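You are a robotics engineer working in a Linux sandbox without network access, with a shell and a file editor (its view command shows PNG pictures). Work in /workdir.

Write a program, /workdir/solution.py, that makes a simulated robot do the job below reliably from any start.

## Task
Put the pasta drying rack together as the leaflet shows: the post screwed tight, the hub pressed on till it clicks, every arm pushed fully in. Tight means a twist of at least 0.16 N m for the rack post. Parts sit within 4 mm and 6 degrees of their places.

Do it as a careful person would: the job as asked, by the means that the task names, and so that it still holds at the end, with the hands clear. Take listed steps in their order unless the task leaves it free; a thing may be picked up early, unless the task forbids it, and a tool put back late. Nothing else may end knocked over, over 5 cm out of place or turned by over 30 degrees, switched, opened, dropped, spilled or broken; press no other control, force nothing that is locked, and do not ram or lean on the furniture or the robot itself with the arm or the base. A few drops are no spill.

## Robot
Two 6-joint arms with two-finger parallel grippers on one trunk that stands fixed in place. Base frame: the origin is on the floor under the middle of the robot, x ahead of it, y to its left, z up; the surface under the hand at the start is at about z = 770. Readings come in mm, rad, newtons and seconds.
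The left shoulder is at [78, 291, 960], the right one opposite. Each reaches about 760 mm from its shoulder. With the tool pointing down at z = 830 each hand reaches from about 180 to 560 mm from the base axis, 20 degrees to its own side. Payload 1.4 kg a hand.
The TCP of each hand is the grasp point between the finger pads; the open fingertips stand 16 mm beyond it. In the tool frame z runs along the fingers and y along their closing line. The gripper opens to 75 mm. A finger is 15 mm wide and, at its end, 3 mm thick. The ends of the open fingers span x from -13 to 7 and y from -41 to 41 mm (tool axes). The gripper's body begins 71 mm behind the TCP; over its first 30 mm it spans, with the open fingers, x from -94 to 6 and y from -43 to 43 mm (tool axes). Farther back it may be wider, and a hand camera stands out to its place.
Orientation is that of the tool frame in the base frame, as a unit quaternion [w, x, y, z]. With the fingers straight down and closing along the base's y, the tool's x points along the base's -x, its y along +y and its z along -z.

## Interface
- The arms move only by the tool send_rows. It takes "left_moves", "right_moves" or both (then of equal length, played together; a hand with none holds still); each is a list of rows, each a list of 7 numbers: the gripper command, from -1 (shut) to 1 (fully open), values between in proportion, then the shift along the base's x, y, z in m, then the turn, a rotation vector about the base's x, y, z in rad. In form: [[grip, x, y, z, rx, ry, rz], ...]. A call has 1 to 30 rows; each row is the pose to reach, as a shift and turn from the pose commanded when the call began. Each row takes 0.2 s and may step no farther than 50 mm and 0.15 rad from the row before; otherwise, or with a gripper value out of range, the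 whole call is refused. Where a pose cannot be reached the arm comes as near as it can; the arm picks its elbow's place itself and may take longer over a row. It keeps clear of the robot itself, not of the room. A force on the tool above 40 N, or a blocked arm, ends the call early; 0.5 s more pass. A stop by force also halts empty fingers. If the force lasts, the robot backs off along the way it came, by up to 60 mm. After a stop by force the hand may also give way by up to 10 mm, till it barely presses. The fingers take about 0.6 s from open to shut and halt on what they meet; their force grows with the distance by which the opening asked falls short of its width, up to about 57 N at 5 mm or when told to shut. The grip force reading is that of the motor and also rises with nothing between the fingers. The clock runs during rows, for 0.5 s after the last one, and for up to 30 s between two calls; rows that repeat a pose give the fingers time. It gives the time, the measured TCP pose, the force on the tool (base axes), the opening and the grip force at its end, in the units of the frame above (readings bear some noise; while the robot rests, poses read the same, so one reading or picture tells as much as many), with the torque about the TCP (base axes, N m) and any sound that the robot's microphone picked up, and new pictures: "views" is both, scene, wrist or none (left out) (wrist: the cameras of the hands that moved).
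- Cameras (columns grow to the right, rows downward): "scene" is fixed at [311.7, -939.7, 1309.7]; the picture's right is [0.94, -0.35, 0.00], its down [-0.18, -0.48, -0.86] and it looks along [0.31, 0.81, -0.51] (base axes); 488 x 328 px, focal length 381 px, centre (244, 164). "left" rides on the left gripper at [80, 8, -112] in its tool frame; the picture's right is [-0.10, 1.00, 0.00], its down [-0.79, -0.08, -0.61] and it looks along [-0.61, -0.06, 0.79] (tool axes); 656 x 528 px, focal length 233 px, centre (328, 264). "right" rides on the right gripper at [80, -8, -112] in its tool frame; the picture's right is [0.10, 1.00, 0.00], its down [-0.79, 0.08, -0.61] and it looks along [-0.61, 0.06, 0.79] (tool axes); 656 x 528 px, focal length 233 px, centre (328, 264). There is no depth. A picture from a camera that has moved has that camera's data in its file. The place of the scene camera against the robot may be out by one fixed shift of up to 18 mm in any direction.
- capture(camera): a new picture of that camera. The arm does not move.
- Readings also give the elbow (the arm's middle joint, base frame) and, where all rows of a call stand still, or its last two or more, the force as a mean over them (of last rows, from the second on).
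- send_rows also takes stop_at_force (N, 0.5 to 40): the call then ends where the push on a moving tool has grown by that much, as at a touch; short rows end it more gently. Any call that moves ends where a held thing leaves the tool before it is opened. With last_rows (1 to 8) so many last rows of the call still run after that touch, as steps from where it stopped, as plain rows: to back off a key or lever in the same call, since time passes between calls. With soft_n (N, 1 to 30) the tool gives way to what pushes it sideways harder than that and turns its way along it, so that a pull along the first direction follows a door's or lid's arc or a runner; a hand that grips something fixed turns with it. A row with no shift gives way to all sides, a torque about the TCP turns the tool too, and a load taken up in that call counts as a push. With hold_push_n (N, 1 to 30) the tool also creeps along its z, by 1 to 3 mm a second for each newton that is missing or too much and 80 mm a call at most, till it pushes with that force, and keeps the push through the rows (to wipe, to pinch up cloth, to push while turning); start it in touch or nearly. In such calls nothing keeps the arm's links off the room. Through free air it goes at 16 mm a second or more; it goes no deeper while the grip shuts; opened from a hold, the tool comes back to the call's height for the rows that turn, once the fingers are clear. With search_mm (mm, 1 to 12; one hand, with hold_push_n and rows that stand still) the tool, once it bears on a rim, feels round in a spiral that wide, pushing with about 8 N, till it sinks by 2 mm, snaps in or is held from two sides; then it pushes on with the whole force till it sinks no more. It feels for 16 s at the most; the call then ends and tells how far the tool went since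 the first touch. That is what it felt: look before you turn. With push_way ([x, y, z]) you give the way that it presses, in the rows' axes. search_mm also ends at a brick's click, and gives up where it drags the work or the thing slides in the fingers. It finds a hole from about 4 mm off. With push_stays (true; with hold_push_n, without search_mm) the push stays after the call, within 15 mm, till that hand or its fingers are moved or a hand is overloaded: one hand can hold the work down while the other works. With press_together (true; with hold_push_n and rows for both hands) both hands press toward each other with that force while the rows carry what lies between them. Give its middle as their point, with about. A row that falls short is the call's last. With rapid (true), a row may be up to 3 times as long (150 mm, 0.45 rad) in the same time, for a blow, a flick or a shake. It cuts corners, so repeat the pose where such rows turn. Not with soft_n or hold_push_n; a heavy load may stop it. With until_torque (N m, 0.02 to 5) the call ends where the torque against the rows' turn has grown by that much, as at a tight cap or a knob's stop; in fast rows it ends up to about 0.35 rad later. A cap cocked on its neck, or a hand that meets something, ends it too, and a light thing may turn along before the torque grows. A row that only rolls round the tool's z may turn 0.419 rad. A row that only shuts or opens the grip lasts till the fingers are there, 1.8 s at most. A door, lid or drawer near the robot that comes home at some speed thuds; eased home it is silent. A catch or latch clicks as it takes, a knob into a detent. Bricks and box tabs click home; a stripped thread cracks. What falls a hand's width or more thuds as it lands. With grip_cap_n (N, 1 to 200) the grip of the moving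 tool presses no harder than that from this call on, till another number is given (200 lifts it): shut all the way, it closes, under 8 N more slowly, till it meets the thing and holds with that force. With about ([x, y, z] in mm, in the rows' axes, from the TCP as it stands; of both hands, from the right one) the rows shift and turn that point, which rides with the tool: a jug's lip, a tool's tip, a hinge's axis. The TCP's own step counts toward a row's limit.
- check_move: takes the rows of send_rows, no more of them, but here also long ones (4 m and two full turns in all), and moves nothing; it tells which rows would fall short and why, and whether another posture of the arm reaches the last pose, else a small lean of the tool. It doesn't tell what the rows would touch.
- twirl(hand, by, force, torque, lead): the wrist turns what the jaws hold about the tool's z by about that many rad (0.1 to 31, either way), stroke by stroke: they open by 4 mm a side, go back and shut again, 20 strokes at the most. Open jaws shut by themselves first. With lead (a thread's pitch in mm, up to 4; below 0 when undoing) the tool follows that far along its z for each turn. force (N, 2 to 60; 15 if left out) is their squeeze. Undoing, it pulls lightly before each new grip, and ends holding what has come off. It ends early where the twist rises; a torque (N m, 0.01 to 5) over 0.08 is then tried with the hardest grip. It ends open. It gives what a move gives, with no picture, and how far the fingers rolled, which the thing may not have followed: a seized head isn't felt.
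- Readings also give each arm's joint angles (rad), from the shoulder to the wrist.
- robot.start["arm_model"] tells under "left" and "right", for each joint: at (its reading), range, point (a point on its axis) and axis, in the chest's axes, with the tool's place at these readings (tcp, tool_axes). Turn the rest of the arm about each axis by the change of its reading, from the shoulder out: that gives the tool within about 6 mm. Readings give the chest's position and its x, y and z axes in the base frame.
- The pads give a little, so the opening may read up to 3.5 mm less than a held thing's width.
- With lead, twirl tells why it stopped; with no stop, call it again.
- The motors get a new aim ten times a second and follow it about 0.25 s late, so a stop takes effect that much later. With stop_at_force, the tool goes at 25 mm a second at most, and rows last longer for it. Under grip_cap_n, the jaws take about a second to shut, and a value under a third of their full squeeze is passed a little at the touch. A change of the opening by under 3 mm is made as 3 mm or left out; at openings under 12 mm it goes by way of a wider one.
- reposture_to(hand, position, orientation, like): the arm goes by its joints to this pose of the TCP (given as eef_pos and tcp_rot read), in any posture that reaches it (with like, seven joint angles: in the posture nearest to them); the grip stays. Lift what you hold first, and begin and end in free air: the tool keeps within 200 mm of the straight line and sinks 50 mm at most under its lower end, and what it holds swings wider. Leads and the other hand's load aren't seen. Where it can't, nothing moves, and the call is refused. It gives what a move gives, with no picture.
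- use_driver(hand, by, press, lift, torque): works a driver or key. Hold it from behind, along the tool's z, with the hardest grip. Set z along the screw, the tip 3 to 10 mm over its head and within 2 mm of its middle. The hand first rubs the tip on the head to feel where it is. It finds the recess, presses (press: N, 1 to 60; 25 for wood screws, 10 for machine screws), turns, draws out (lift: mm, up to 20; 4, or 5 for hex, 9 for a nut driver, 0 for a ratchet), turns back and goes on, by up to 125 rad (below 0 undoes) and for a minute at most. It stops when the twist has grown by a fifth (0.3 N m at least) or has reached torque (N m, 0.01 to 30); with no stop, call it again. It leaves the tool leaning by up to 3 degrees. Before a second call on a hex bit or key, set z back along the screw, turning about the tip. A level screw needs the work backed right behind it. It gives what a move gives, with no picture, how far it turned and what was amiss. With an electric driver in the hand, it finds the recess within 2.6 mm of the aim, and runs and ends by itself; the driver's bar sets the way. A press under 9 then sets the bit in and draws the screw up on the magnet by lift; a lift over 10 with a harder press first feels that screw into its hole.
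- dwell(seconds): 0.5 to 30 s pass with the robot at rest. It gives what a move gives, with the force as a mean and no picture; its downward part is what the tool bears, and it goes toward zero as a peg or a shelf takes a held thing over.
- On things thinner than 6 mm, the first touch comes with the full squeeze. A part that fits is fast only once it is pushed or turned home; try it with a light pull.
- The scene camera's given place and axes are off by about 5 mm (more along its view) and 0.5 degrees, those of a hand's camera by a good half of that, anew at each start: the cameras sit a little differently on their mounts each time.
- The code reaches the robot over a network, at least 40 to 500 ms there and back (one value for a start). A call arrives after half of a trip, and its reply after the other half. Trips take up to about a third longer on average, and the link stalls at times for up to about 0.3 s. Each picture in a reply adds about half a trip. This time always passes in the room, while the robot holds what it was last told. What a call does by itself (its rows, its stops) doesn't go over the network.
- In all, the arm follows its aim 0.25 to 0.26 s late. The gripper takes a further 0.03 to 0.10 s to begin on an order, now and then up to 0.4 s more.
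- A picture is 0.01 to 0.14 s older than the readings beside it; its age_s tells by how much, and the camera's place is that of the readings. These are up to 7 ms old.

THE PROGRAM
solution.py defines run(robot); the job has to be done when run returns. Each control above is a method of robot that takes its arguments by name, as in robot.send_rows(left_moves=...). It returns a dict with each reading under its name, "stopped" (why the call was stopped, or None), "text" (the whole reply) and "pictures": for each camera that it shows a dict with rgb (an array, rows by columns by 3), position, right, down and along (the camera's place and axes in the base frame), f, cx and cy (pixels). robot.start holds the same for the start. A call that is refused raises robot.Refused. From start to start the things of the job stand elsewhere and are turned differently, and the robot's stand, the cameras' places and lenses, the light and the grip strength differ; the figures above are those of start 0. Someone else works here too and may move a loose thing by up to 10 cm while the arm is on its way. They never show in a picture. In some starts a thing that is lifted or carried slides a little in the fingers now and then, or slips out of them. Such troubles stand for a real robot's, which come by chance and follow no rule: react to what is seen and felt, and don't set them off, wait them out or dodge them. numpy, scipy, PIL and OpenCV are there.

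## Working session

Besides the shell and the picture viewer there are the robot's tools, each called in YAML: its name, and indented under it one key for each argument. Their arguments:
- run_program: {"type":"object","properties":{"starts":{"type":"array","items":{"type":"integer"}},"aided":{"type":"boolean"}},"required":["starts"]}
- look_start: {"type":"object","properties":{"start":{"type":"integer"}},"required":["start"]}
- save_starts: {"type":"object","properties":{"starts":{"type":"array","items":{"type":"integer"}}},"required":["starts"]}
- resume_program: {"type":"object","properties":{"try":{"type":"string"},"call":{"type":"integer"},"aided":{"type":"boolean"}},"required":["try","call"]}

Start 0 reads:
t: 0.0
left_eef_pos: [291.9, 160.6, 1028.6]
left_tcp_rot: [0.0, 0.006, 1.0, -0.007]
left_wrist_force: [-0.1, -0.2, -0.2]
left_ft_torque: [-0.05, -0.01, 0.0]
left_finger_gap: 74.9
left_grip_force: 0.0
left_joint angles: [0.463, 0.154, 0.0, 1.466, 1.517, 1.557, 0.45]
left_elbow: [113.9, 272.9, 1220.9]
right_eef_pos: [271.3, -446.6, 994.4]
right_tcp_rot: [-0.009, 0.006, 1.0, -0.003]
right_wrist_force: [0.9, -0.6, -0.3]
right_ft_torque: [-0.04, 0.05, -0.01]
right_finger_gap: 74.9
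right_grip_force: 0.2
right_joint angles: [-0.515, 0.096, 0.0, 1.67, 1.386, 1.587, -0.501]
right_elbow: [100.1, -322.0, 1223.1]
chest position: [0.2, 0.0, 959.8]
chest axes: [[1.0, 0.0004, 0.0], [-0.0004, 1.0, 0.0], [0.0, 0.0, 1.0]]
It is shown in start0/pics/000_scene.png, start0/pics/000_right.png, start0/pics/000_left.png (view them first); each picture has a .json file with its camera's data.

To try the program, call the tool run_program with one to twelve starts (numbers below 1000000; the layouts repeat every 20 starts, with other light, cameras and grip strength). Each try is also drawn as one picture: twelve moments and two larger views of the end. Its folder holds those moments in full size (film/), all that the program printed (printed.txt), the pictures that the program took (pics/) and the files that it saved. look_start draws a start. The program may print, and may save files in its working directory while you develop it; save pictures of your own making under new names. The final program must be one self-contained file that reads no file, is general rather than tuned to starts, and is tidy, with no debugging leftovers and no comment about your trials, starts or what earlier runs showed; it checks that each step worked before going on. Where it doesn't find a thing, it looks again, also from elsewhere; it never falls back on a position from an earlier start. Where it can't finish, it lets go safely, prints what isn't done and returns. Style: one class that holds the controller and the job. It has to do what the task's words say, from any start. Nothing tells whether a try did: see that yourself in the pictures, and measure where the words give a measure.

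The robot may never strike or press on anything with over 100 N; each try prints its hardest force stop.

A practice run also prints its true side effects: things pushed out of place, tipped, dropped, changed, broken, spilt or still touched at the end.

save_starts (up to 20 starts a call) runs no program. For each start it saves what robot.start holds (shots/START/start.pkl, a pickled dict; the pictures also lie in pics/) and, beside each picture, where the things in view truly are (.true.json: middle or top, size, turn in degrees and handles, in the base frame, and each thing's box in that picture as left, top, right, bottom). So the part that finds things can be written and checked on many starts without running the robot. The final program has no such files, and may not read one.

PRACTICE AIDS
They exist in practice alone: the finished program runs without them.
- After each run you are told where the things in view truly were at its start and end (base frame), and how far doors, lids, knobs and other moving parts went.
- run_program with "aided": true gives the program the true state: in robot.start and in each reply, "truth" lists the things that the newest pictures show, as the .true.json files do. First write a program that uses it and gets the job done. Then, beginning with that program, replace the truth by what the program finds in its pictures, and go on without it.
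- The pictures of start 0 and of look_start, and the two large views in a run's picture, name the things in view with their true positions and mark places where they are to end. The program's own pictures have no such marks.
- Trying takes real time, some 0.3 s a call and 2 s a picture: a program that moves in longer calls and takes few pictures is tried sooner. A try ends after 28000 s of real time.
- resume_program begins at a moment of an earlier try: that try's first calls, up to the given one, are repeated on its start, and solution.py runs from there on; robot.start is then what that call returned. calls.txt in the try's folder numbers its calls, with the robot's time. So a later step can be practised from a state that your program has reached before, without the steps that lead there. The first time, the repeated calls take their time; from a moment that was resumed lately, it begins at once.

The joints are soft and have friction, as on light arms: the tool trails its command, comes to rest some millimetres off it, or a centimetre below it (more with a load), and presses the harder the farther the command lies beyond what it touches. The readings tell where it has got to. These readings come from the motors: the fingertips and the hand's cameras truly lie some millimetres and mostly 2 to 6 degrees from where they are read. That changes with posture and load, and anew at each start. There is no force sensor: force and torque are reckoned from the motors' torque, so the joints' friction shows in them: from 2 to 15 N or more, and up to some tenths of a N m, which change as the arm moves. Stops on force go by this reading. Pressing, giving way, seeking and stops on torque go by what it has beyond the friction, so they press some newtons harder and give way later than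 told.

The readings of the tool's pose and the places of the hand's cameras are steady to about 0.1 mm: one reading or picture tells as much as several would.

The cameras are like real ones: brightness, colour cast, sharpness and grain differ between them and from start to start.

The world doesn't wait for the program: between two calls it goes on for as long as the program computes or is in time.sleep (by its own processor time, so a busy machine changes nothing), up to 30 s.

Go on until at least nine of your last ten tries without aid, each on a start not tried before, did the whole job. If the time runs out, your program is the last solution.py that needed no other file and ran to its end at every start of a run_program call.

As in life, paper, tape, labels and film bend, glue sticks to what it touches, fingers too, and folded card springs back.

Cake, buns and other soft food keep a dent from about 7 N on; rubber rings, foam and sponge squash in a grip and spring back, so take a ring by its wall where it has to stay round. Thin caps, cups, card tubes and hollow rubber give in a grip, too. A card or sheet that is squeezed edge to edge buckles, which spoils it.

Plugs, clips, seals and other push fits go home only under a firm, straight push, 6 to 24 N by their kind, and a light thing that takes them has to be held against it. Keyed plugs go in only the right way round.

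```bash
cd /workdir; ls -laR . | head -50; for f in start0/pics/*.json; do echo $f; cat $f; echo; done; nproc; free -g; python3 -V
```

```text
.:
total 16
drwxr-xr-x  4 agent agent 4096 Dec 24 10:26 .
drwxr-xr-x 22 root  root  4096 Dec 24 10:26 ..
drwxr-xr-x  2 agent agent 4096 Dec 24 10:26 pics
drwxr-xr-x  3 agent agent 4096 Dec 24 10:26 start0

./pics:
total 8
drwxr-xr-x 2 agent agent 4096 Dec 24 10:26 .
drwxr-xr-x 4 agent agent 4096 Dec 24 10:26 ..

./start0:
total 12
drwxr-xr-x 3 agent agent 4096 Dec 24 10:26 .
drwxr-xr-x 4 agent agent 4096 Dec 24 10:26 ..
drwxr-xr-x 2 agent agent 4096 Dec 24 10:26 pics

./start0/pics:
total 1208
drwxr-xr-x 2 agent agent   4096 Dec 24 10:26 .
drwxr-xr-x 3 agent agent   4096 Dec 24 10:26 ..
-rw-r--r-- 1 agent agent    197 Jan  1  1970 000_left.json
-rw-r--r-- 1 agent agent 431724 Jan  1  1970 000_left.png
-rw-r--r-- 1 agent agent    197 Jan  1  1970 000_right.json
-rw-r--r-- 1 agent agent 487714 Jan  1  1970 000_right.png
-rw-r--r-- 1 agent agent    197 Jan  1  1970 000_scene.json
-rw-r--r-- 1 agent agent 286787 Jan  1  1970 000_scene.png
start0/pics/000_left.json
{"position": [212.5, 170.4, 1139.9], "right": [0.1081, 0.9941, -0.0149], "down": [0.7869, -0.0765, 0.6122], "along": [0.6074, -0.0778, -0.7905], "f": 233.2, "cx": 328.0, "cy": 264.0, "age_s": 0.09}
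start0/pics/000_right.json
{"position": [193.9, -452.7, 1107.3], "right": [-0.0869, 0.9962, -0.0055], "down": [0.7989, 0.073, 0.5971], "along": [0.5952, 0.0474, -0.8022], "f": 233.2, "cx": 328.0, "cy": 264.0, "age_s": 0.092}
start0/pics/000_scene.json
{"position": [311.7, -939.7, 1309.7], "right": [0.9351, -0.3545, 0.0], "down": [-0.1803, -0.4755, -0.8611], "along": [0.3052, 0.8051, -0.5085], "f": 381.3, "cx": 244.0, "cy": 164.0, "age_s": 0.105}
2
               total        used        free      shared  buff/cache   available
Mem:               3           0           3           0           0           3
Swap:              0           0           0
Python 3.13.15
```

View /workdir/start0/pics/000_scene.png

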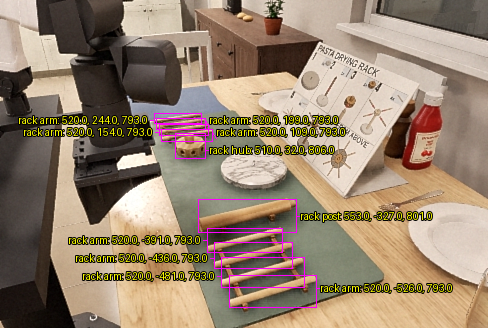

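View /workdir/start0/pics/000_right.png

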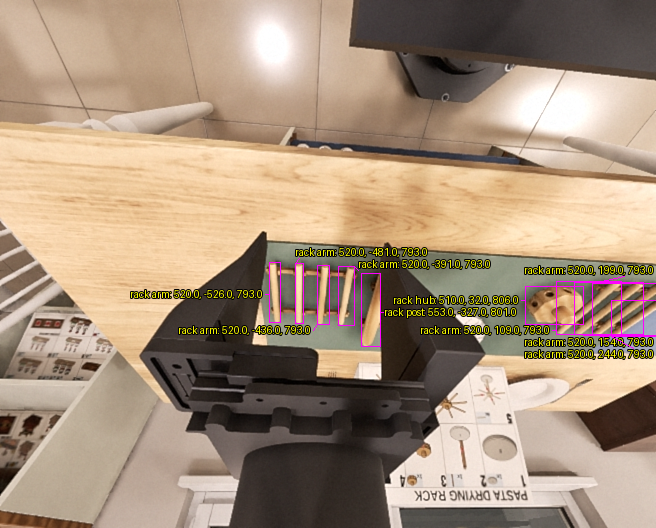

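View /workdir/start0/pics/000_left.png

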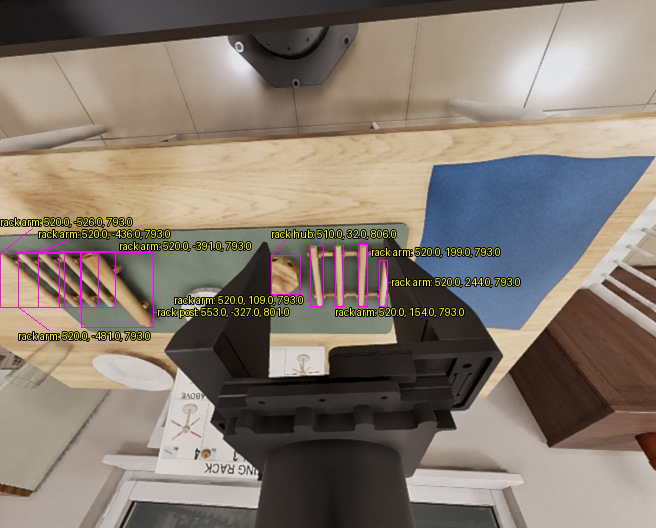

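save_starts:
  starts: [0,1,2,3,4,5,6,7,8,9,10,11,12,13,14,15,16,17,18,19]

```text
shots/0: start.pkl, pics/000_scene.true.json, pics/000_right.true.json, pics/000_left.true.json
shots/1: start.pkl, pics/000_scene.true.json, pics/000_right.true.json, pics/000_left.true.json
shots/2: start.pkl, pics/000_scene.true.json, pics/000_right.true.json, pics/000_left.true.json
shots/3: start.pkl, pics/000_scene.true.json, pics/000_right.true.json, pics/000_left.true.json
shots/4: start.pkl, pics/000_scene.true.json, pics/000_right.true.json, pics/000_left.true.json
shots/5: start.pkl, pics/000_scene.true.json, pics/000_right.true.json, pics/000_left.true.json
shots/6: start.pkl, pics/000_scene.true.json, pics/000_right.true.json, pics/000_left.true.json
shots/7: start.pkl, pics/000_scene.true.json, pics/000_right.true.json, pics/000_left.true.json
shots/8: start.pkl, pics/000_scene.true.json, pics/000_right.true.json, pics/000_left.true.json
shots/9: start.pkl, pics/000_scene.true.json, pics/000_right.true.json, pics/000_left.true.json
shots/10: start.pkl, pics/000_scene.true.json, pics/000_right.true.json, pics/000_left.true.json
shots/11: start.pkl, pics/000_scene.true.json, pics/000_right.true.json, pics/000_left.true.json
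shots/12: start.pkl, pics/000_scene.true.json, pics/000_right.true.json, pics/000_left.true.json
shots/13: start.pkl, pics/000_scene.true.json, pics/000_right.true.json, pics/000_left.true.json
shots/14: start.pkl, pics/000_scene.true.json, pics/000_right.true.json, pics/000_left.true.json
shots/15: start.pkl, pics/000_scene.true.json, pics/000_right.true.json, pics/000_left.true.json
shots/16: start.pkl, pics/000_scene.true.json, pics/000_right.true.json, pics/000_left.true.json
shots/17: start.pkl, pics/000_scene.true.json, pics/000_right.true.json, pics/000_left.true.json
shots/18: start.pkl, pics/000_scene.true.json, pics/000_right.true.json, pics/000_left.true.json
shots/19: start.pkl, pics/000_scene.true.json, pics/000_right.true.json, pics/000_left.true.json
```

```bash
cd /workdir; ls -la shots/0 shots/0/pics; cat shots/0/pics/000_scene.true.json; echo; python3 -c "
import pickle,numpy as np
s=pickle.load(open('shots/0/start.pkl','rb'))
for k,v in s.items():
    if k=='pictures':
        for c,p in v.items(): print(c,{a:(b if a!='rgb' else b.shape) for a,b in p.items()})
    else: print(k,repr(v))
"; pip list 2>/dev/null
```

```text
shots/0:
total 2516
drwxr-xr-x  3 agent agent    4096 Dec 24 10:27 .
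drwxr-xr-x 22 agent agent    4096 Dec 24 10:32 ..
drwxr-xr-x  2 agent agent    4096 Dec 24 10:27 pics
-rw-r--r--  1 agent agent 2563075 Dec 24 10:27 start.pkl

shots/0/pics:
total 1228
drwxr-xr-x 2 agent agent   4096 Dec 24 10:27 .
drwxr-xr-x 3 agent agent   4096 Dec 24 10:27 ..
-rw-r--r-- 1 agent agent    197 Jan  1  1970 000_left.json
-rw-r--r-- 1 agent agent 437589 Jan  1  1970 000_left.png
-rw-r--r-- 1 agent agent   1711 Jan  1  1970 000_left.true.json
-rw-r--r-- 1 agent agent    197 Jan  1  1970 000_right.json
-rw-r--r-- 1 agent agent 496325 Jan  1  1970 000_right.png
-rw-r--r-- 1 agent agent   1720 Jan  1  1970 000_right.true.json
-rw-r--r-- 1 agent agent    197 Jan  1  1970 000_scene.json
-rw-r--r-- 1 agent agent 282762 Jan  1  1970 000_scene.png
-rw-r--r-- 1 agent agent   1720 Jan  1  1970 000_scene.true.json
{"time_s": 0.0, "things": [{"name": "rack arm", "centre": [520.0, 109.0, 793.0], "size": [12.0, 12.0, 155.0], "yaw": -90.0, "tilt": 90, "foot_top_z": [786.0, 800.0], "box": [161, 129, 212, 141]}, {"name": "rack arm", "centre": [520.0, -391.0, 793.0], "size": [12.0, 12.0, 155.0], "yaw": -90.0, "tilt": 90, "foot_top_z": [786.0, 800.0], "box": [207, 228, 282, 252]}, {"name": "rack arm", "centre": [520.0, 154.0, 793.0], "size": [12.0, 12.0, 155.0], "yaw": -90.0, "tilt": 90, "foot_top_z": [786.0, 800.0], "box": [159, 124, 208, 135]}, {"name": "rack arm", "centre": [520.0, -436.0, 793.0], "size": [12.0, 12.0, 155.0], "yaw": -90.0, "tilt": 90, "foot_top_z": [786.0, 800.0], "box": [214, 242, 292, 268]}, {"name": "rack arm", "centre": [520.0, 199.0, 793.0], "size": [12.0, 12.0, 155.0], "yaw": -90.0, "tilt": 90, "foot_top_z": [786.0, 800.0], "box": [156, 118, 205, 129]}, {"name": "rack arm", "centre": [520.0, -481.0, 793.0], "size": [12.0, 12.0, 155.0], "yaw": -90.0,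 "tilt": 90, "foot_top_z": [786.0, 800.0], "box": [221, 257, 304, 287]}, {"name": "rack arm", "centre": [520.0, 244.0, 793.0], "size": [12.0, 12.0, 155.0], "yaw": -90.0, "tilt": 90, "foot_top_z": [786.0, 800.0], "box": [154, 113, 201, 123]}, {"name": "rack arm", "centre": [520.0, -526.0, 793.0], "size": [12.0, 12.0, 155.0], "yaw": -90.0, "tilt": 90, "foot_top_z": [786.0, 800.0], "box": [229, 275, 316, 307]}, {"name": "rack post", "centre": [553.0, -327.0, 801.0], "size": [28.0, 28.0, 215.0], "yaw": -90.0, "tilt": 90, "foot_top_z": [785.0, 817.0], "box": [198, 199, 296, 232]}, {"name": "rack hub", "centre": [510.0, 32.0, 806.0], "size": [80.0, 80.0, 55.0], "yaw": -90.0, "tilt": 0, "foot_top_z": [779.0, 834.0], "box": [175, 133, 205, 158]}]}
stopped None
text 't: 0.0\nleft_eef_pos: [291.9, 160.6, 1028.6]\nleft_tcp_rot: [0.0, 0.006, 1.0, -0.007]\nleft_wrist_force: [-0.1, -0.2, -0.2]\nleft_ft_torque: [-0.05, -0.01, 0.0]\nleft_finger_gap: 74.9\nleft_grip_force: 0.0\nleft_joint angles: [0.463, 0.154, 0.0, 1.466, 1.517, 1.557, 0.45]\nleft_elbow: [113.9, 272.9, 1220.9]\nright_eef_pos: [271.3, -446.6, 994.4]\nright_tcp_rot: [-0.009, 0.006, 1.0, -0.003]\nright_wrist_force: [0.9, -0.6, -0.3]\nright_ft_torque: [-0.04, 0.05, -0.01]\nright_finger_gap: 74.9\nright_grip_force: 0.2\nright_joint angles: [-0.515, 0.096, 0.0, 1.67, 1.386, 1.587, -0.501]\nright_elbow: [100.1, -322.0, 1223.1]\nchest position: [0.2, 0.0, 959.8]\nchest axes: [[1.0, 0.0004, 0.0], [-0.0004, 1.0, 0.0], [0.0, 0.0, 1.0]]'
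t 0.0
left_eef_pos [291.9, 160.6, 1028.6]
left_tcp_rot [0.0, 0.006, 1.0, -0.007]
left_wrist_force [-0.1, -0.2, -0.2]
left_ft_torque [-0.05, -0.01, 0.0]
left_finger_gap 74.9
left_grip_force 0.0
left_joint angles [0.463, 0.154, 0.0, 1.466, 1.517, 1.557, 0.45]
left_elbow [113.9, 272.9, 1220.9]
right_eef_pos [271.3, -446.6, 994.4]
right_tcp_rot [-0.009, 0.006, 1.0, -0.003]
right_wrist_force [0.9, -0.6, -0.3]
right_ft_torque [-0.04, 0.05, -0.01]
right_finger_gap 74.9
right_grip_force 0.2
right_joint angles [-0.515, 0.096, 0.0, 1.67, 1.386, 1.587, -0.501]
right_elbow [100.1, -322.0, 1223.1]
chest position [0.2, 0.0, 959.8]
chest axes [[1.0, 0.0004, 0.0], [-0.0004, 1.0, 0.0], [0.0, 0.0, 1.0]]
scene {'position': array([ 311.7, -939.7, 1309.7]), 'right': array([ 0.9351, -0.3545,  0.    ]), 'down': array([-0.1803, -0.4755, -0.8611]), 'along': array([ 0.3052,  0.8051, -0.5085]), 'f': 381.3, 'cx': 244.0, 'cy': 164.0, 'age_s': 0.105, 'rgb': (328, 488, 3)}
right {'position': array([ 193.9, -452.7, 1107.3]), 'right': array([-0.0869,  0.9962, -0.0055]), 'down': array([0.7989, 0.073 , 0.5971]), 'along': array([ 0.5952,  0.0474, -0.8022]), 'f': 233.2, 'cx': 328.0, 'cy': 264.0, 'age_s': 0.092, 'rgb': (528, 656, 3)}
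left {'position': array([ 212.5,  170.4, 1139.9]), 'right': array([ 0.1081,  0.9941, -0.0149]), 'down': array([ 0.7869, -0.0765,  0.6122]), 'along': array([ 0.6074, -0.0778, -0.7905]), 'f': 233.2, 'cx': 328.0, 'cy': 264.0, 'age_s': 0.09, 'rgb': (528, 656, 3)}
arm_model {'left': {'at': [0.46269, 0.15411, 0.0, 1.46573, 1.51599, 1.55718, 0.45012], 'range': [[-2.58309, 3.01942], [-1.53589, 2.05949], [0.0, 0.0], [0.03491, 3.05433], [-1.53589, 1.53589], [0.03491, 3.10669], [-2.05949, 2.05949]], 'point': [[60.0, 300.0, -40.9], [77.9, 291.1, 0.0], [77.9, 291.1, 0.0], [114.2, 273.0, 260.9], [335.8, 162.4, 308.8], [371.5, 144.6, 235.0], [336.1, 161.7, 199.5]], 'axis': [[0.0, 0.0, -1.0], [0.4463, 0.8949, 0.0], [0.0, 0.0, 0.0], [0.4463, 0.8949, 0.0], [0.4463, 0.8949, 0.0], [0.8948, -0.4463, 0.0056], [0.001, 0.0146, 0.9999]], 'slides': [False, False, False, False, False, False, False], 'tcp': [292.0, 160.4, 68.5], 'tool_axes': [[-0.9999, 0.0125, 0.0008], [0.0125, 0.9998, -0.0146], [-0.001, -0.0146, -0.9999]]}, 'right': {'at': [-0.514, 0.09617, 0.0, 1.6708, 1.38632, 1.58598, -0.50178], 'range': [[-2.58309, 3.01942], [-1.53589, 2.05949], [0.0, 0.0], [0.03491, 3.05433], [-1.53589, 1.53589], [0.03491, 3.10669], [-2.05949, 2.05949]], 'point': [[60.0, -300.0, -40.9], [77.4, -309.8, 0.0], [77.4, -309.8, 0.0], [99.5, -322.3, 262.8], [318.9, -446.2, 273.9], [352.6, -465.2, 199.4], [317.5, -446.0, 164.6]], 'axis': [[0.0, 0.0, 1.0], [0.4917, 0.8708, 0.0], [0.0, 0.0, 0.0], [0.4917, 0.8708, 0.0], [0.4917, 0.8708, 0.0], [-0.8707, 0.4916, 0.0117], [-0.0177, -0.0075, -0.9998]], 'slides': [False, False, False, False, False, False, False], 'tcp': [271.2, -446.5, 34.4], 'tool_axes': [[-0.9998, 0.0122, 0.0176], [0.0121, 0.9999, -0.0077], [-0.0177, -0.0075, -0.9998]]}}
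```

```bash
cd /workdir; python3 -c "
import json,pickle,numpy as np
for i in range(20):
    s=pickle.load(open(f'shots/{i}/start.pkl','rb'))
    T={}
    for c in ['scene','left','right']:
        for t in json.load(open(f'shots/{i}/pics/000_{c}.true.json'))['things']:
            T[(t['name'],tuple(t['centre']))]=t
    print(i,'L',s['left_eef_pos'],'R',s['right_eef_pos'],'chest',s['chest position'],s['chest axes'][0],'scene',s['pictures']['scene']['position'],s['pictures']['scene']['f'],s['pictures']['scene']['rgb'].shape,s['pictures']['left']['f'],s['pictures']['left']['rgb'].shape)
    for k in sorted(T,key=lambda k:(k[0],k[1][1])):
        t=T[k];print('    ',t['name'],t['centre'],t['size'],t['yaw'],t['tilt'],t['foot_top_z'],[x for x in t if x not in ['name','centre','size','yaw','tilt','foot_top_z','box']])
" | head -230
```

```text
0 L [291.9, 160.6, 1028.6] R [271.3, -446.6, 994.4] chest [0.2, 0.0, 959.8] [1.0, 0.0004, 0.0] scene [ 311.7 -939.7 1309.7] 381.3 (328, 488, 3) 233.2 (528, 656, 3)
     rack arm [520.0, -526.0, 793.0] [12.0, 12.0, 155.0] -90.0 90 [786.0, 800.0] []
     rack arm [520.0, -481.0, 793.0] [12.0, 12.0, 155.0] -90.0 90 [786.0, 800.0] []
     rack arm [520.0, -436.0, 793.0] [12.0, 12.0, 155.0] -90.0 90 [786.0, 800.0] []
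     rack arm [520.0, -391.0, 793.0] [12.0, 12.0, 155.0] -90.0 90 [786.0, 800.0] []
     rack arm [520.0, 109.0, 793.0] [12.0, 12.0, 155.0] -90.0 90 [786.0, 800.0] []
     rack arm [520.0, 154.0, 793.0] [12.0, 12.0, 155.0] -90.0 90 [786.0, 800.0] []
     rack arm [520.0, 199.0, 793.0] [12.0, 12.0, 155.0] -90.0 90 [786.0, 800.0] []
     rack arm [520.0, 244.0, 793.0] [12.0, 12.0, 155.0] -90.0 90 [786.0, 800.0] []
     rack hub [510.0, 32.0, 806.0] [80.0, 80.0, 55.0] -90.0 0 [779.0, 834.0] []
     rack post [553.0, -327.0, 801.0] [28.0, 28.0, 215.0] -90.0 90 [785.0, 817.0] []
1 L [250.1, 476.9, 995.7] R [276.1, -449.0, 995.2] chest [0.1, -0.0, 960.1] [1.0, 0.0004, 0.0] scene [-142.1 -748.3 1165.9] 397.8 (328, 488, 3) 233.2 (528, 656, 3)
     rack arm [520.0, -526.0, 793.0] [12.0, 12.0, 155.0] -90.0 90 [786.0, 800.0] []
     rack arm [520.0, -481.0, 793.0] [12.0, 12.0, 155.0] -90.0 90 [786.0, 800.0] []
     rack arm [520.0, -436.0, 793.0] [12.0, 12.0, 155.0] -90.0 90 [786.0, 800.0] []
     rack arm [520.0, -391.0, 793.0] [12.0, 12.0, 155.0] -90.0 90 [786.0, 800.0] []
     rack arm [520.0, 109.0, 793.0] [12.0, 12.0, 155.0] -90.0 90 [786.0, 800.0] []
     rack arm [520.0, 154.0, 793.0] [12.0, 12.0, 155.0] -90.0 90 [786.0, 800.0] []
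     rack arm [520.0, 199.0, 793.0] [12.0, 12.0, 155.0] -90.0 90 [786.0, 800.0] []
     rack arm [520.0, 244.0, 793.0] [12.0, 12.0, 155.0] -90.0 90 [786.0, 800.0] []
     rack hub [510.0, 32.0, 806.0] [80.0, 80.0, 55.0] -90.0 0 [779.0, 834.0] []
     rack post [553.0, -327.0, 801.0] [28.0, 28.0, 215.0] -90.0 90 [785.0, 817.0] []Traceback (most recent call last):
  File "<string>", line 11, in <module>
    t=T[k];print('    ',t['name'],t['centre'],t['size'],t['yaw'],t['tilt'],t['foot_top_z'],[x for x in t if x not in ['name','centre','size','yaw','tilt','foot_top_z','box']])
                                              ~^^^^^^^^
KeyError: 'size'
```

```bash
cd /workdir; mkdir -p tmp; python3 -c "
from PIL import Image
W,H=488,328
for k in range(2):
    im=Image.new('RGB',(W*3,H*4))
    for j in range(10):
        i=k*10+j
        a=Image.open(f'shots/{i}/pics/000_scene.png').convert('RGB').resize((W,H))
        im.paste(a,((j%3)*W,(j//3)*H))
    im.save(f'tmp/scenes{k}.png')
a=Image.open('shots/0/pics/000_scene.png').crop((280,30,430,210)).resize((900,1080),Image.LANCZOS);a.save('tmp/leaf.png')
"
```

```text
(no output)
```

```bash
cd /workdir; python3 -c "
import json,pickle,numpy as np
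for i in range(20):
    s=pickle.load(open(f'shots/{i}/start.pkl','rb'))
    T={}
    for c in ['scene','left','right']:
        for t in json.load(open(f'shots/{i}/pics/000_{c}.true.json'))['things']:
            T[(t['name'],tuple(t.get('centre',t.get('top',[0,0,0]))))]=t
    print(i,'L',s['left_eef_pos'],'R',s['right_eef_pos'],'chest',s['chest position'],s['chest axes'][0],'scene',s['pictures']['scene']['position'],s['pictures']['scene']['f'],s['pictures']['scene']['rgb'].shape,s['pictures']['left']['f'],s['pictures']['left']['rgb'].shape)
    print('    arms',[(k[1],T[k]['yaw']) for k in sorted(T,key=lambda k:k[1][1]) if k[0]=='rack arm'],set(tuple(T[k]['size']) for k in T if k[0]=='rack arm'))
    for k in sorted(T,key=lambda k:(k[0],k[1][1])):
        if k[0]!='rack arm': print('    ',{a:b for a,b in T[k].items() if a!='box'})
" 
```

```text
0 L [291.9, 160.6, 1028.6] R [271.3, -446.6, 994.4] chest [0.2, 0.0, 959.8] [1.0, 0.0004, 0.0] scene [ 311.7 -939.7 1309.7] 381.3 (328, 488, 3) 233.2 (528, 656, 3)
    arms [((520.0, -526.0, 793.0), -90.0), ((520.0, -481.0, 793.0), -90.0), ((520.0, -436.0, 793.0), -90.0), ((520.0, -391.0, 793.0), -90.0), ((520.0, 109.0, 793.0), -90.0), ((520.0, 154.0, 793.0), -90.0), ((520.0, 199.0, 793.0), -90.0), ((520.0, 244.0, 793.0), -90.0)] {(12.0, 12.0, 155.0)}
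     {'name': 'rack hub', 'centre': [510.0, 32.0, 806.0], 'size': [80.0, 80.0, 55.0], 'yaw': -90.0, 'tilt': 0, 'foot_top_z': [779.0, 834.0]}
     {'name': 'rack post', 'centre': [553.0, -327.0, 801.0], 'size': [28.0, 28.0, 215.0], 'yaw': -90.0, 'tilt': 90, 'foot_top_z': [785.0, 817.0]}
1 L [250.1, 476.9, 995.7] R [276.1, -449.0, 995.2] chest [0.1, -0.0, 960.1] [1.0, 0.0004, 0.0] scene [-142.1 -748.3 1165.9] 397.8 (328, 488, 3) 233.2 (528, 656, 3)
    arms [((520.0, -526.0, 793.0), -90.0), ((520.0, -481.0, 793.0), -90.0), ((520.0, -436.0, 793.0), -90.0), ((520.0, -391.0, 793.0), -90.0), ((520.0, 109.0, 793.0), -90.0), ((520.0, 154.0, 793.0), -90.0), ((520.0, 199.0, 793.0), -90.0), ((520.0, 244.0, 793.0), -90.0)] {(12.0, 12.0, 155.0)}
     {'name': 'rack hub', 'centre': [510.0, 32.0, 806.0], 'size': [80.0, 80.0, 55.0], 'yaw': -90.0, 'tilt': 0, 'foot_top_z': [779.0, 834.0]}
     {'name': 'rack post', 'centre': [553.0, -327.0, 801.0], 'size': [28.0, 28.0, 215.0], 'yaw': -90.0, 'tilt': 90, 'foot_top_z': [785.0, 817.0]}
     {'name': 'tea towel', 'centre': [514.0, 450.0, 771.0], 'corners': [[318.0, 602.0, 771.0], [316.0, 300.0, 771.0], [719.0, 292.0, 771.0], [721.0, 593.0, 771.0]], 'top_z': 771.0, 'own_corners': [[719.0, 292.0, 771.0], [721.0, 593.0, 771.0], [318.0, 602.0, 771.0], [316.0, 300.0, 771.0]], 'lies_open': 1.0}
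2 L [250.2, 474.5, 1019.6] R [271.5, -446.0, 994.3] chest [0.1, 0.1, 960.0] [1.0, 0.0004, 0.0] scene [-399.1  858.4 1403.3] 450.6 (328, 488, 3) 233.2 (528, 656, 3)
    arms [((520.0, -526.0, 793.0), -90.0), ((520.0, -481.0, 793.0), -90.0), ((520.0, -436.0, 793.0), -90.0), ((520.0, -391.0, 793.0), -90.0), ((520.0, 109.0, 793.0), -90.0), ((520.0, 154.0, 793.0), -90.0), ((520.0, 199.0, 793.0), -90.0), ((520.0, 244.0, 793.0), -90.0)] {(12.0, 12.0, 155.0)}
     {'name': 'rack hub', 'centre': [510.0, 32.0, 806.0], 'size': [80.0, 80.0, 55.0], 'yaw': -90.0, 'tilt': 0, 'foot_top_z': [779.0, 834.0]}
     {'name': 'rack post', 'centre': [553.0, -327.0, 801.0], 'size': [28.0, 28.0, 215.0], 'yaw': -90.0, 'tilt': 90, 'foot_top_z': [785.0, 817.0]}
     {'name': 'tea towel', 'centre': [514.0, 450.0, 771.0], 'corners': [[318.0, 602.0, 771.0], [316.0, 300.0, 771.0], [719.0, 292.0, 771.0], [721.0, 593.0, 771.0]], 'top_z': 771.0, 'own_corners': [[719.0, 292.0, 771.0], [721.0, 593.0, 771.0], [318.0, 602.0, 771.0], [316.0, 300.0, 771.0]], 'lies_open': 1.0}
3 L [248.9, 474.4, 995.7] R [276.2, -448.6, 996.0] chest [-0.1, 0.2, 960.0] [1.0, 0.0004, 0.0] scene [-149.4 1562.1 1366.3] 450.6 (328, 488, 3) 233.2 (528, 656, 3)
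    arms [((520.0, -526.0, 793.0), -90.0), ((520.0, -481.0, 793.0), -90.0), ((520.0, -436.0, 793.0), -90.0), ((520.0, -391.0, 793.0), -90.0), ((520.0, 109.0, 793.0), -90.0), ((520.0, 154.0, 793.0), -90.0), ((520.0, 199.0, 793.0), -90.0), ((520.0, 244.0, 793.0), -90.0)] {(12.0, 12.0, 155.0)}
     {'name': 'rack hub', 'centre': [510.0, 32.0, 806.0], 'size': [80.0, 80.0, 55.0], 'yaw': -90.0, 'tilt': 0, 'foot_top_z': [779.0, 834.0]}
     {'name': 'rack post', 'centre': [553.0, -327.0, 801.0], 'size': [28.0, 28.0, 215.0], 'yaw': -90.0, 'tilt': 90, 'foot_top_z': [785.0, 817.0]}
     {'name': 'tea towel', 'centre': [514.0, 450.0, 771.0], 'corners': [[318.0, 602.0, 771.0], [316.0, 300.0, 771.0], [719.0, 292.0, 771.0], [721.0, 593.0, 771.0]], 'top_z': 771.0, 'own_corners': [[719.0, 292.0, 771.0], [721.0, 593.0, 771.0], [318.0, 602.0, 771.0], [316.0, 300.0, 771.0]], 'lies_open': 1.0}
4 L [249.8, 476.2, 1021.1] R [275.4, -448.5, 995.4] chest [-0.3, -0.1, 960.0] [1.0, 0.0, 0.0] scene [ 299.  -972.4 1234.4] 399.8 (328, 488, 3) 233.2 (528, 656, 3)
    arms [((520.0, -526.0, 793.0), -90.0), ((520.0, -481.0, 793.0), -90.0), ((520.0, -436.0, 793.0), -90.0), ((520.0, -391.0, 793.0), -90.0), ((520.0, 109.0, 793.0), -90.0), ((520.0, 154.0, 793.0), -90.0), ((520.0, 199.0, 793.0), -90.0), ((520.0, 244.0, 793.0), -90.0)] {(12.0, 12.0, 155.0)}
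     {'name': 'rack hub', 'centre': [510.0, 32.0, 806.0], 'size': [80.0, 80.0, 55.0], 'yaw': -90.0, 'tilt': 0, 'foot_top_z': [779.0, 834.0]}
     {'name': 'rack post', 'centre': [553.0, -327.0, 801.0], 'size': [28.0, 28.0, 215.0], 'yaw': -90.0, 'tilt': 90, 'foot_top_z': [785.0, 817.0]}
     {'name': 'tea towel', 'centre': [514.0, 450.0, 771.0], 'corners': [[319.0, 602.0, 771.0], [316.0, 300.0, 771.0], [719.0, 292.0, 771.0], [722.0, 593.0, 771.0]], 'top_z': 771.0, 'own_corners': [[719.0, 292.0, 771.0], [722.0, 593.0, 771.0], [319.0, 602.0, 771.0], [316.0, 300.0, 771.0]], 'lies_open': 1.0}
5 L [287.3, 173.6, 997.6] R [275.3, -450.0, 995.3] chest [-0.0, 0.1, 960.0] [1.0, 0.0004, 0.0] scene [ 272.7  652.5 1313.9] 385.4 (328, 488, 3) 233.2 (528, 656, 3)
    arms [((520.0, -526.0, 793.0), -90.0), ((520.0, -481.0, 793.0), -90.0), ((520.0, -436.0, 793.0), -90.0), ((520.0, -391.0, 793.0), -90.0), ((520.0, 109.0, 793.0), -90.0), ((520.0, 154.0, 793.0), -90.0), ((520.0, 199.0, 793.0), -90.0), ((520.0, 244.0, 793.0), -90.0)] {(12.0, 12.0, 155.0)}
     {'name': 'rack hub', 'centre': [510.0, 32.0, 806.0], 'size': [80.0, 80.0, 55.0], 'yaw': -90.0, 'tilt': 0, 'foot_top_z': [779.0, 834.0]}
     {'name': 'rack post', 'centre': [553.0, -327.0, 801.0], 'size': [28.0, 28.0, 215.0], 'yaw': -90.0, 'tilt': 90, 'foot_top_z': [785.0, 817.0]}
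     {'name': 'tea towel', 'centre': [514.0, 450.0, 771.0], 'corners': [[318.0, 602.0, 771.0], [316.0, 300.0, 771.0], [719.0, 292.0, 771.0], [721.0, 593.0, 771.0]], 'top_z': 771.0, 'own_corners': [[719.0, 292.0, 771.0], [721.0, 593.0, 771.0], [318.0, 602.0, 771.0], [316.0, 300.0, 771.0]], 'lies_open': 1.0}
6 L [248.4, 475.5, 994.7] R [272.5, -446.7, 993.3] chest [-0.2, 0.1, 959.9] [1.0, 0.0004, 0.0] scene [ -151.6 -1166.3  1249.6] 450.6 (328, 488, 3) 233.2 (528, 656, 3)
    arms [((520.0, -526.0, 793.0), -90.0), ((520.0, -481.0, 793.0), -90.0), ((520.0, -436.0, 793.0), -90.0), ((520.0, -391.0, 793.0), -90.0), ((520.0, 109.0, 793.0), -90.0), ((520.0, 154.0, 793.0), -90.0), ((520.0, 199.0, 793.0), -90.0), ((520.0, 244.0, 793.0), -90.0)] {(12.0, 12.0, 155.0)}
     {'name': 'rack hub', 'centre': [510.0, 32.0, 806.0], 'size': [80.0, 80.0, 55.0], 'yaw': -90.0, 'tilt': 0, 'foot_top_z': [779.0, 834.0]}
     {'name': 'rack post', 'centre': [553.0, -327.0, 801.0], 'size': [28.0, 28.0, 215.0], 'yaw': -90.0, 'tilt': 90, 'foot_top_z': [785.0, 817.0]}
     {'name': 'tea towel', 'centre': [514.0, 450.0, 771.0], 'corners': [[318.0, 602.0, 771.0], [316.0, 300.0, 771.0], [719.0, 292.0, 771.0], [721.0, 593.0, 771.0]], 'top_z': 771.0, 'own_corners': [[719.0, 292.0, 771.0], [721.0, 593.0, 771.0], [318.0, 602.0, 771.0], [316.0, 300.0, 771.0]], 'lies_open': 1.0}
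7 L [249.9, 475.9, 994.9] R [276.0, -447.1, 997.9] chest [0.0, 0.1, 959.8] [1.0, 0.0004, 0.0] scene [  453.8 -1007.1  1161.5] 406.3 (328, 488, 3) 233.2 (528, 656, 3)
    arms [((520.0, -526.0, 793.0), -90.0), ((520.0, -481.0, 793.0), -90.0), ((520.0, -436.0, 793.0), -90.0), ((520.0, -391.0, 793.0), -90.0), ((520.0, 109.0, 793.0), -90.0), ((520.0, 154.0, 793.0), -90.0), ((520.0, 199.0, 793.0), -90.0), ((520.0, 244.0, 793.0), -90.0)] {(12.0, 12.0, 155.0)}
     {'name': 'rack hub', 'centre': [510.0, 32.0, 806.0], 'size': [80.0, 80.0, 55.0], 'yaw': -90.0, 'tilt': 0, 'foot_top_z': [779.0, 834.0]}
     {'name': 'rack post', 'centre': [553.0, -327.0, 801.0], 'size': [28.0, 28.0, 215.0], 'yaw': -90.0, 'tilt': 90, 'foot_top_z': [785.0, 817.0]}
     {'name': 'tea towel', 'centre': [514.0, 450.0, 771.0], 'corners': [[318.0, 602.0, 771.0], [316.0, 300.0, 771.0], [719.0, 292.0, 771.0], [721.0, 593.0, 771.0]], 'top_z': 771.0, 'own_corners': [[719.0, 292.0, 771.0], [721.0, 593.0, 771.0], [318.0, 602.0, 771.0], [316.0, 300.0, 771.0]], 'lies_open': 1.0}
8 L [250.5, 476.5, 996.6] R [275.0, -448.2, 1025.4] chest [0.1, 0.0, 960.1] [1.0, 0.0, 0.0] scene [ 283.5 -979.1 1186.9] 409.9 (328, 488, 3) 233.2 (528, 656, 3)
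    arms [((520.0, -526.0, 793.0), -90.0), ((520.0, -481.0, 793.0), -90.0), ((520.0, -436.0, 793.0), -90.0), ((520.0, -391.0, 793.0), -90.0), ((520.0, 109.0, 793.0), -90.0), ((520.0, 154.0, 793.0), -90.0), ((520.0, 199.0, 793.0), -90.0), ((520.0, 244.0, 793.0), -90.0)] {(12.0, 12.0, 155.0)}
     {'name': 'rack hub', 'centre': [510.0, 32.0, 806.0], 'size': [80.0, 80.0, 55.0], 'yaw': -90.0, 'tilt': 0, 'foot_top_z': [779.0, 834.0]}
     {'name': 'rack post', 'centre': [553.0, -327.0, 801.0], 'size': [28.0, 28.0, 215.0], 'yaw': -90.0, 'tilt': 90, 'foot_top_z': [785.0, 817.0]}
     {'name': 'tea towel', 'centre': [514.0, 450.0, 771.0], 'corners': [[319.0, 602.0, 771.0], [316.0, 300.0, 771.0], [719.0, 292.0, 771.0], [722.0, 593.0, 771.0]], 'top_z': 771.0, 'own_corners': [[719.0, 292.0, 771.0], [722.0, 593.0, 771.0], [319.0, 602.0, 771.0], [316.0, 300.0, 771.0]], 'lies_open': 1.0}
9 L [285.4, 171.0, 997.9] R [273.2, -446.3, 994.3] chest [0.0, -0.1, 960.2] [1.0, 0.0004, 0.0] scene [ 346.2  727.6 1122.2] 429.9 (328, 488, 3) 233.2 (528, 656, 3)
    arms [((520.0, -526.0, 793.0), -90.0), ((520.0, -481.0, 793.0), -90.0), ((520.0, -436.0, 793.0), -90.0), ((520.0, -391.0, 793.0), -90.0), ((520.0, 109.0, 793.0), -90.0), ((520.0, 154.0, 793.0), -90.0), ((520.0, 199.0, 793.0), -90.0), ((520.0, 244.0, 793.0), -90.0)] {(12.0, 12.0, 155.0)}
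     {'name': 'rack hub', 'centre': [510.0, 32.0, 806.0], 'size': [80.0, 80.0, 55.0], 'yaw': -90.0, 'tilt': 0, 'foot_top_z': [779.0, 834.0]}
     {'name': 'rack post', 'centre': [553.0, -327.0, 801.0], 'size': [28.0, 28.0, 215.0], 'yaw': -90.0, 'tilt': 90, 'foot_top_z': [785.0, 817.0]}
     {'name': 'tea towel', 'centre': [514.0, 450.0, 771.0], 'corners': [[318.0, 602.0, 771.0], [316.0, 300.0, 771.0], [719.0, 292.0, 771.0], [721.0, 593.0, 771.0]], 'top_z': 771.0, 'own_corners': [[719.0, 292.0, 771.0], [721.0, 593.0, 771.0], [318.0, 602.0, 771.0], [316.0, 300.0, 771.0]], 'lies_open': 1.0}
10 L [249.9, 476.2, 994.9] R [275.4, -448.5, 995.4] chest [0.1, -0.0, 960.0] [1.0, 0.0004, 0.0] scene [ 349.9 -990.5 1171.7] 407.7 (328, 488, 3) 233.2 (528, 656, 3)
    arms [((520.0, -526.0, 793.0), -90.0), ((520.0, -481.0, 793.0), -90.0), ((520.0, -436.0, 793.0), -90.0), ((520.0, -391.0, 793.0), -90.0), ((520.0, 109.0, 793.0), -90.0), ((520.0, 154.0, 793.0), -90.0), ((520.0, 199.0, 793.0), -90.0), ((520.0, 244.0, 793.0), -90.0)] {(12.0, 12.0, 155.0)}
     {'name': 'rack hub', 'centre': [510.0, 32.0, 806.0], 'size': [80.0, 80.0, 55.0], 'yaw': -90.0, 'tilt': 0, 'foot_top_z': [779.0, 834.0]}
     {'name': 'rack post', 'centre': [553.0, -327.0, 801.0], 'size': [28.0, 28.0, 215.0], 'yaw': -90.0, 'tilt': 90, 'foot_top_z': [785.0, 817.0]}
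     {'name': 'tea towel', 'centre': [514.0, 450.0, 771.0], 'corners': [[318.0, 602.0, 771.0], [316.0, 300.0, 771.0], [719.0, 292.0, 771.0], [721.0, 593.0, 771.0]], 'top_z': 771.0, 'own_corners': [[719.0, 292.0, 771.0], [721.0, 593.0, 771.0], [318.0, 602.0, 771.0], [316.0, 300.0, 771.0]], 'lies_open': 1.0}
11 L [251.0, 478.1, 995.2] R [271.1, -445.0, 995.1] chest [-0.1, 0.0, 960.0] [1.0, 0.0, 0.0] scene [-1315.2  2048.7  1619.2] 450.6 (328, 488, 3) 233.2 (528, 656, 3)
    arms [((520.0, -526.0, 793.0), -90.0), ((520.0, -481.0, 793.0), -90.0), ((520.0, -436.0, 793.0), -90.0), ((520.0, -391.0, 793.0), -90.0), ((520.0, 109.0, 793.0), -90.0), ((520.0, 154.0, 793.0), -90.0), ((520.0, 199.0, 793.0), -90.0), ((520.0, 244.0, 793.0), -90.0)] {(12.0, 12.0, 155.0)}
     {'name': 'rack hub', 'centre': [510.0, 32.0, 806.0], 'size': [80.0, 80.0, 55.0], 'yaw': -90.0, 'tilt': 0, 'foot_top_z': [779.0, 834.0]}
     {'name': 'rack post', 'centre': [553.0, -327.0, 801.0], 'size': [28.0, 28.0, 215.0], 'yaw': -90.0, 'tilt': 90, 'foot_top_z': [785.0, 817.0]}
     {'name': 'tea towel', 'centre': [514.0, 450.0, 771.0], 'corners': [[319.0, 602.0, 771.0], [316.0, 300.0, 771.0], [719.0, 292.0, 771.0], [722.0, 593.0, 771.0]], 'top_z': 771.0, 'own_corners': [[719.0, 292.0, 771.0], [722.0, 593.0, 771.0], [319.0, 602.0, 771.0], [316.0, 300.0, 771.0]], 'lies_open': 1.0}
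12 L [252.2, 477.4, 995.0] R [272.5, -446.9, 993.3] chest [-0.1, -0.2, 959.8] [1.0, 0.0, 0.0] scene [-710.9 2439.9 1703.3] 450.6 (328, 488, 3) 233.2 (528, 656, 3)
    arms [((520.0, -526.0, 793.0), -90.0), ((520.0, -481.0, 793.0), -90.0), ((520.0, -436.0, 793.0), -90.0), ((520.0, -391.0, 793.0), -90.0), ((520.0, 109.0, 793.0), -90.0), ((520.0, 154.0, 793.0), -90.0), ((520.0, 199.0, 793.0), -90.0), ((520.0, 244.0, 793.0), -90.0)] {(12.0, 12.0, 155.0)}
     {'name': 'rack hub', 'centre': [510.0, 32.0, 806.0], 'size': [80.0, 80.0, 55.0], 'yaw': -90.0, 'tilt': 0, 'foot_top_z': [779.0, 834.0]}
     {'name': 'rack post', 'centre': [553.0, -327.0, 801.0], 'size': [28.0, 28.0, 215.0], 'yaw': -90.0, 'tilt': 90, 'foot_top_z': [785.0, 817.0]}
     {'name': 'tea towel', 'centre': [514.0, 450.0, 771.0], 'corners': [[319.0, 602.0, 771.0], [316.0, 300.0, 771.0], [719.0, 292.0, 771.0], [722.0, 593.0, 771.0]], 'top_z': 771.0, 'own_corners': [[719.0, 292.0, 771.0], [722.0, 593.0, 771.0], [319.0, 602.0, 771.0], [316.0, 300.0, 771.0]], 'lies_open': 1.0}
13 L [248.5, 476.4, 996.0] R [272.6, -445.4, 1015.3] chest [-0.1, 0.0, 960.1] [1.0, 0.0, 0.0] scene [ 421.8 -980.7 1268.4] 383.1 (328, 488, 3) 233.2 (528, 656, 3)
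    arms [((520.0, -526.0, 793.0), -90.0), ((520.0, -481.0, 793.0), -90.0), ((520.0, -436.0, 793.0), -90.0), ((520.0, -391.0, 793.0), -90.0), ((520.0, 109.0, 793.0), -90.0), ((520.0, 154.0, 793.0), -90.0), ((520.0, 199.0, 793.0), -90.0), ((520.0, 244.0, 793.0), -90.0)] {(12.0, 12.0, 155.0)}
     {'name': 'rack hub', 'centre': [510.0, 32.0, 806.0], 'size': [80.0, 80.0, 55.0], 'yaw': -90.0, 'tilt': 0, 'foot_top_z': [779.0, 834.0]}
     {'name': 'rack post', 'centre': [553.0, -327.0, 801.0], 'size': [28.0, 28.0, 215.0], 'yaw': -90.0, 'tilt': 90, 'foot_top_z': [785.0, 817.0]}
     {'name': 'tea towel', 'centre': [514.0, 450.0, 771.0], 'corners': [[319.0, 602.0, 771.0], [316.0, 300.0, 771.0], [719.0, 292.0, 771.0], [722.0, 593.0, 771.0]], 'top_z': 771.0, 'own_corners': [[719.0, 292.0, 771.0], [722.0, 593.0, 771.0], [319.0, 602.0, 771.0], [316.0, 300.0, 771.0]], 'lies_open': 1.0}
14 L [250.4, 477.5, 994.4] R [273.6, -448.1, 1020.2] chest [-0.0, -0.0, 959.8] [1.0, 0.0, 0.0] scene [ -326.5 -1009.   1343.9] 450.6 (328, 488, 3) 233.2 (528, 656, 3)
    arms [((520.0, -526.0, 793.0), -90.0), ((520.0, -481.0, 793.0), -90.0), ((520.0, -436.0, 793.0), -90.0), ((520.0, -391.0, 793.0), -90.0), ((520.0, 109.0, 793.0), -90.0), ((520.0, 154.0, 793.0), -90.0), ((520.0, 199.0, 793.0), -90.0), ((520.0, 244.0, 793.0), -90.0)] {(12.0, 12.0, 155.0)}
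     {'name': 'rack hub', 'centre': [510.0, 32.0, 806.0], 'size': [80.0, 80.0, 55.0], 'yaw': -90.0, 'tilt': 0, 'foot_top_z': [779.0, 834.0]}
     {'name': 'rack post', 'centre': [553.0, -327.0, 801.0], 'size': [28.0, 28.0, 215.0], 'yaw': -90.0, 'tilt': 90, 'foot_top_z': [785.0, 817.0]}
     {'name': 'tea towel', 'centre': [514.0, 450.0, 771.0], 'corners': [[319.0, 602.0, 771.0], [316.0, 300.0, 771.0], [719.0, 292.0, 771.0], [722.0, 593.0, 771.0]], 'top_z': 771.0, 'own_corners': [[719.0, 292.0, 771.0], [722.0, 593.0, 771.0], [319.0, 602.0, 771.0], [316.0, 300.0, 771.0]], 'lies_open': 1.0}
15 L [249.5, 474.3, 995.4] R [273.8, -448.5, 995.7] chest [-0.1, -0.1, 960.0] [1.0, 0.0004, 0.0] scene [-104.3 -781.9 1162.1] 409.2 (328, 488, 3) 233.2 (528, 656, 3)
    arms [((520.0, -526.0, 793.0), -90.0), ((520.0, -481.0, 793.0), -90.0), ((520.0, -436.0, 793.0), -90.0), ((520.0, -391.0, 793.0), -90.0), ((520.0, 109.0, 793.0), -90.0), ((520.0, 154.0, 793.0), -90.0), ((520.0, 199.0, 793.0), -90.0), ((520.0, 244.0, 793.0), -90.0)] {(12.0, 12.0, 155.0)}
     {'name': 'rack hub', 'centre': [510.0, 32.0, 806.0], 'size': [80.0, 80.0, 55.0], 'yaw': -90.0, 'tilt': 0, 'foot_top_z': [779.0, 834.0]}
     {'name': 'rack post', 'centre': [553.0, -327.0, 801.0], 'size': [28.0, 28.0, 215.0], 'yaw': -90.0, 'tilt': 90, 'foot_top_z': [785.0, 817.0]}
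     {'name': 'tea towel', 'centre': [514.0, 450.0, 771.0], 'corners': [[318.0, 602.0, 771.0], [316.0, 300.0, 771.0], [719.0, 292.0, 771.0], [721.0, 593.0, 771.0]], 'top_z': 771.0, 'own_corners': [[719.0, 292.0, 771.0], [721.0, 593.0, 771.0], [318.0, 602.0, 771.0], [316.0, 300.0, 771.0]], 'lies_open': 1.0}
16 L [250.8, 478.3, 994.0] R [271.4, -445.3, 994.2] chest [0.1, -0.1, 960.0] [1.0, 0.0004, 0.0] scene [ -123.8 -1199.6  1173. ] 450.6 (328, 488, 3) 233.2 (528, 656, 3)
    arms [((520.0, -526.0, 793.0), -90.0), ((520.0, -481.0, 793.0), -90.0), ((520.0, -436.0, 793.0), -90.0), ((520.0, -391.0, 793.0), -90.0), ((520.0, 109.0, 793.0), -90.0), ((520.0, 154.0, 793.0), -90.0), ((520.0, 199.0, 793.0), -90.0), ((520.0, 244.0, 793.0), -90.0)] {(12.0, 12.0, 155.0)}
     {'name': 'rack hub', 'centre': [510.0, 32.0, 806.0], 'size': [80.0, 80.0, 55.0], 'yaw': -90.0, 'tilt': 0, 'foot_top_z': [779.0, 834.0]}
     {'name': 'rack post', 'centre': [553.0, -327.0, 801.0], 'size': [28.0, 28.0, 215.0], 'yaw': -90.0, 'tilt': 90, 'foot_top_z': [785.0, 817.0]}
     {'name': 'tea towel', 'centre': [514.0, 450.0, 771.0], 'corners': [[318.0, 602.0, 771.0], [316.0, 300.0, 771.0], [719.0, 292.0, 771.0], [721.0, 593.0, 771.0]], 'top_z': 771.0, 'own_corners': [[719.0, 292.0, 771.0], [721.0, 593.0, 771.0], [318.0, 602.0, 771.0], [316.0, 300.0, 771.0]], 'lies_open': 1.0}
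17 L [249.0, 476.8, 992.8] R [274.5, -448.0, 996.2] chest [0.1, 0.1, 960.0] [1.0, 0.0004, 0.0] scene [-634.  2457.7 1798.3] 450.6 (328, 488, 3) 233.2 (528, 656, 3)
    arms [((520.0, -526.0, 793.0), -90.0), ((520.0, -481.0, 793.0), -90.0), ((520.0, -436.0, 793.0), -90.0), ((520.0, -391.0, 793.0), -90.0), ((520.0, 109.0, 793.0), -90.0), ((520.0, 154.0, 793.0), -90.0), ((520.0, 199.0, 793.0), -90.0), ((520.0, 244.0, 793.0), -90.0)] {(12.0, 12.0, 155.0)}
     {'name': 'rack hub', 'centre': [510.0, 32.0, 806.0], 'size': [80.0, 80.0, 55.0], 'yaw': -90.0, 'tilt': 0, 'foot_top_z': [779.0, 834.0]}
     {'name': 'rack post', 'centre': [553.0, -327.0, 801.0], 'size': [28.0, 28.0, 215.0], 'yaw': -90.0, 'tilt': 90, 'foot_top_z': [785.0, 817.0]}
     {'name': 'tea towel', 'centre': [514.0, 450.0, 771.0], 'corners': [[318.0, 602.0, 771.0], [316.0, 300.0, 771.0], [719.0, 292.0, 771.0], [721.0, 593.0, 771.0]], 'top_z': 771.0, 'own_corners': [[719.0, 292.0, 771.0], [721.0, 593.0, 771.0], [318.0, 602.0, 771.0], [316.0, 300.0, 771.0]], 'lies_open': 1.0}
18 L [251.7, 479.3, 994.5] R [272.4, -446.0, 994.4] chest [-0.1, 0.1, 960.0] [1.0, 0.0004, 0.0] scene [ 372.8 -960.3 1312.8] 382.9 (328, 488, 3) 233.2 (528, 656, 3)
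    arms [((520.0, -526.0, 793.0), -90.0), ((520.0, -481.0, 793.0), -90.0), ((520.0, -436.0, 793.0), -90.0), ((520.0, -391.0, 793.0), -90.0), ((520.0, 109.0, 793.0), -90.0), ((520.0, 154.0, 793.0), -90.0), ((520.0, 199.0, 793.0), -90.0), ((520.0, 244.0, 793.0), -90.0)] {(12.0, 12.0, 155.0)}
     {'name': 'rack hub', 'centre': [510.0, 32.0, 806.0], 'size': [80.0, 80.0, 55.0], 'yaw': -90.0, 'tilt': 0, 'foot_top_z': [779.0, 834.0]}
     {'name': 'rack post', 'centre': [553.0, -327.0, 801.0], 'size': [28.0, 28.0, 215.0], 'yaw': -90.0, 'tilt': 90, 'foot_top_z': [785.0, 817.0]}
     {'name': 'tea towel', 'centre': [514.0, 450.0, 771.0], 'corners': [[318.0, 602.0, 771.0], [316.0, 300.0, 771.0], [719.0, 292.0, 771.0], [721.0, 593.0, 771.0]], 'top_z': 771.0, 'own_corners': [[719.0, 292.0, 771.0], [721.0, 593.0, 771.0], [318.0, 602.0, 771.0], [316.0, 300.0, 771.0]], 'lies_open': 1.0}
19 L [330.9, 214.9, 997.8] R [273.9, -449.8, 995.3] chest [-0.1, -0.2, 959.8] [1.0, 0.0004, 0.0] scene [-295.5  765.1 1207.5] 450.6 (328, 488, 3) 233.2 (528, 656, 3)
    arms [((520.0, -526.0, 793.0), -90.0), ((520.0, -481.0, 793.0), -90.0), ((520.0, -436.0, 793.0), -90.0), ((520.0, -391.0, 793.0), -90.0), ((520.0, 109.0, 793.0), -90.0), ((520.0, 154.0, 793.0), -90.0), ((520.0, 199.0, 793.0), -90.0), ((520.0, 244.0, 793.0), -90.0)] {(12.0, 12.0, 155.0)}
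     {'name': 'rack hub', 'centre': [510.0, 32.0, 806.0], 'size': [80.0, 80.0, 55.0], 'yaw': -90.0, 'tilt': 0, 'foot_top_z': [779.0, 834.0]}
     {'name': 'rack post', 'centre': [553.0, -327.0, 801.0], 'size': [28.0, 28.0, 215.0], 'yaw': -90.0, 'tilt': 90, 'foot_top_z': [785.0, 817.0]}
     {'name': 'tea towel', 'centre': [514.0, 450.0, 771.0], 'corners': [[318.0, 602.0, 771.0], [316.0, 300.0, 771.0], [719.0, 292.0, 771.0], [721.0, 593.0, 771.0]], 'top_z': 771.0, 'own_corners': [[719.0, 292.0, 771.0], [721.0, 593.0, 771.0], [318.0, 602.0, 771.0], [316.0, 300.0, 771.0]], 'lies_open': 1.0}
```

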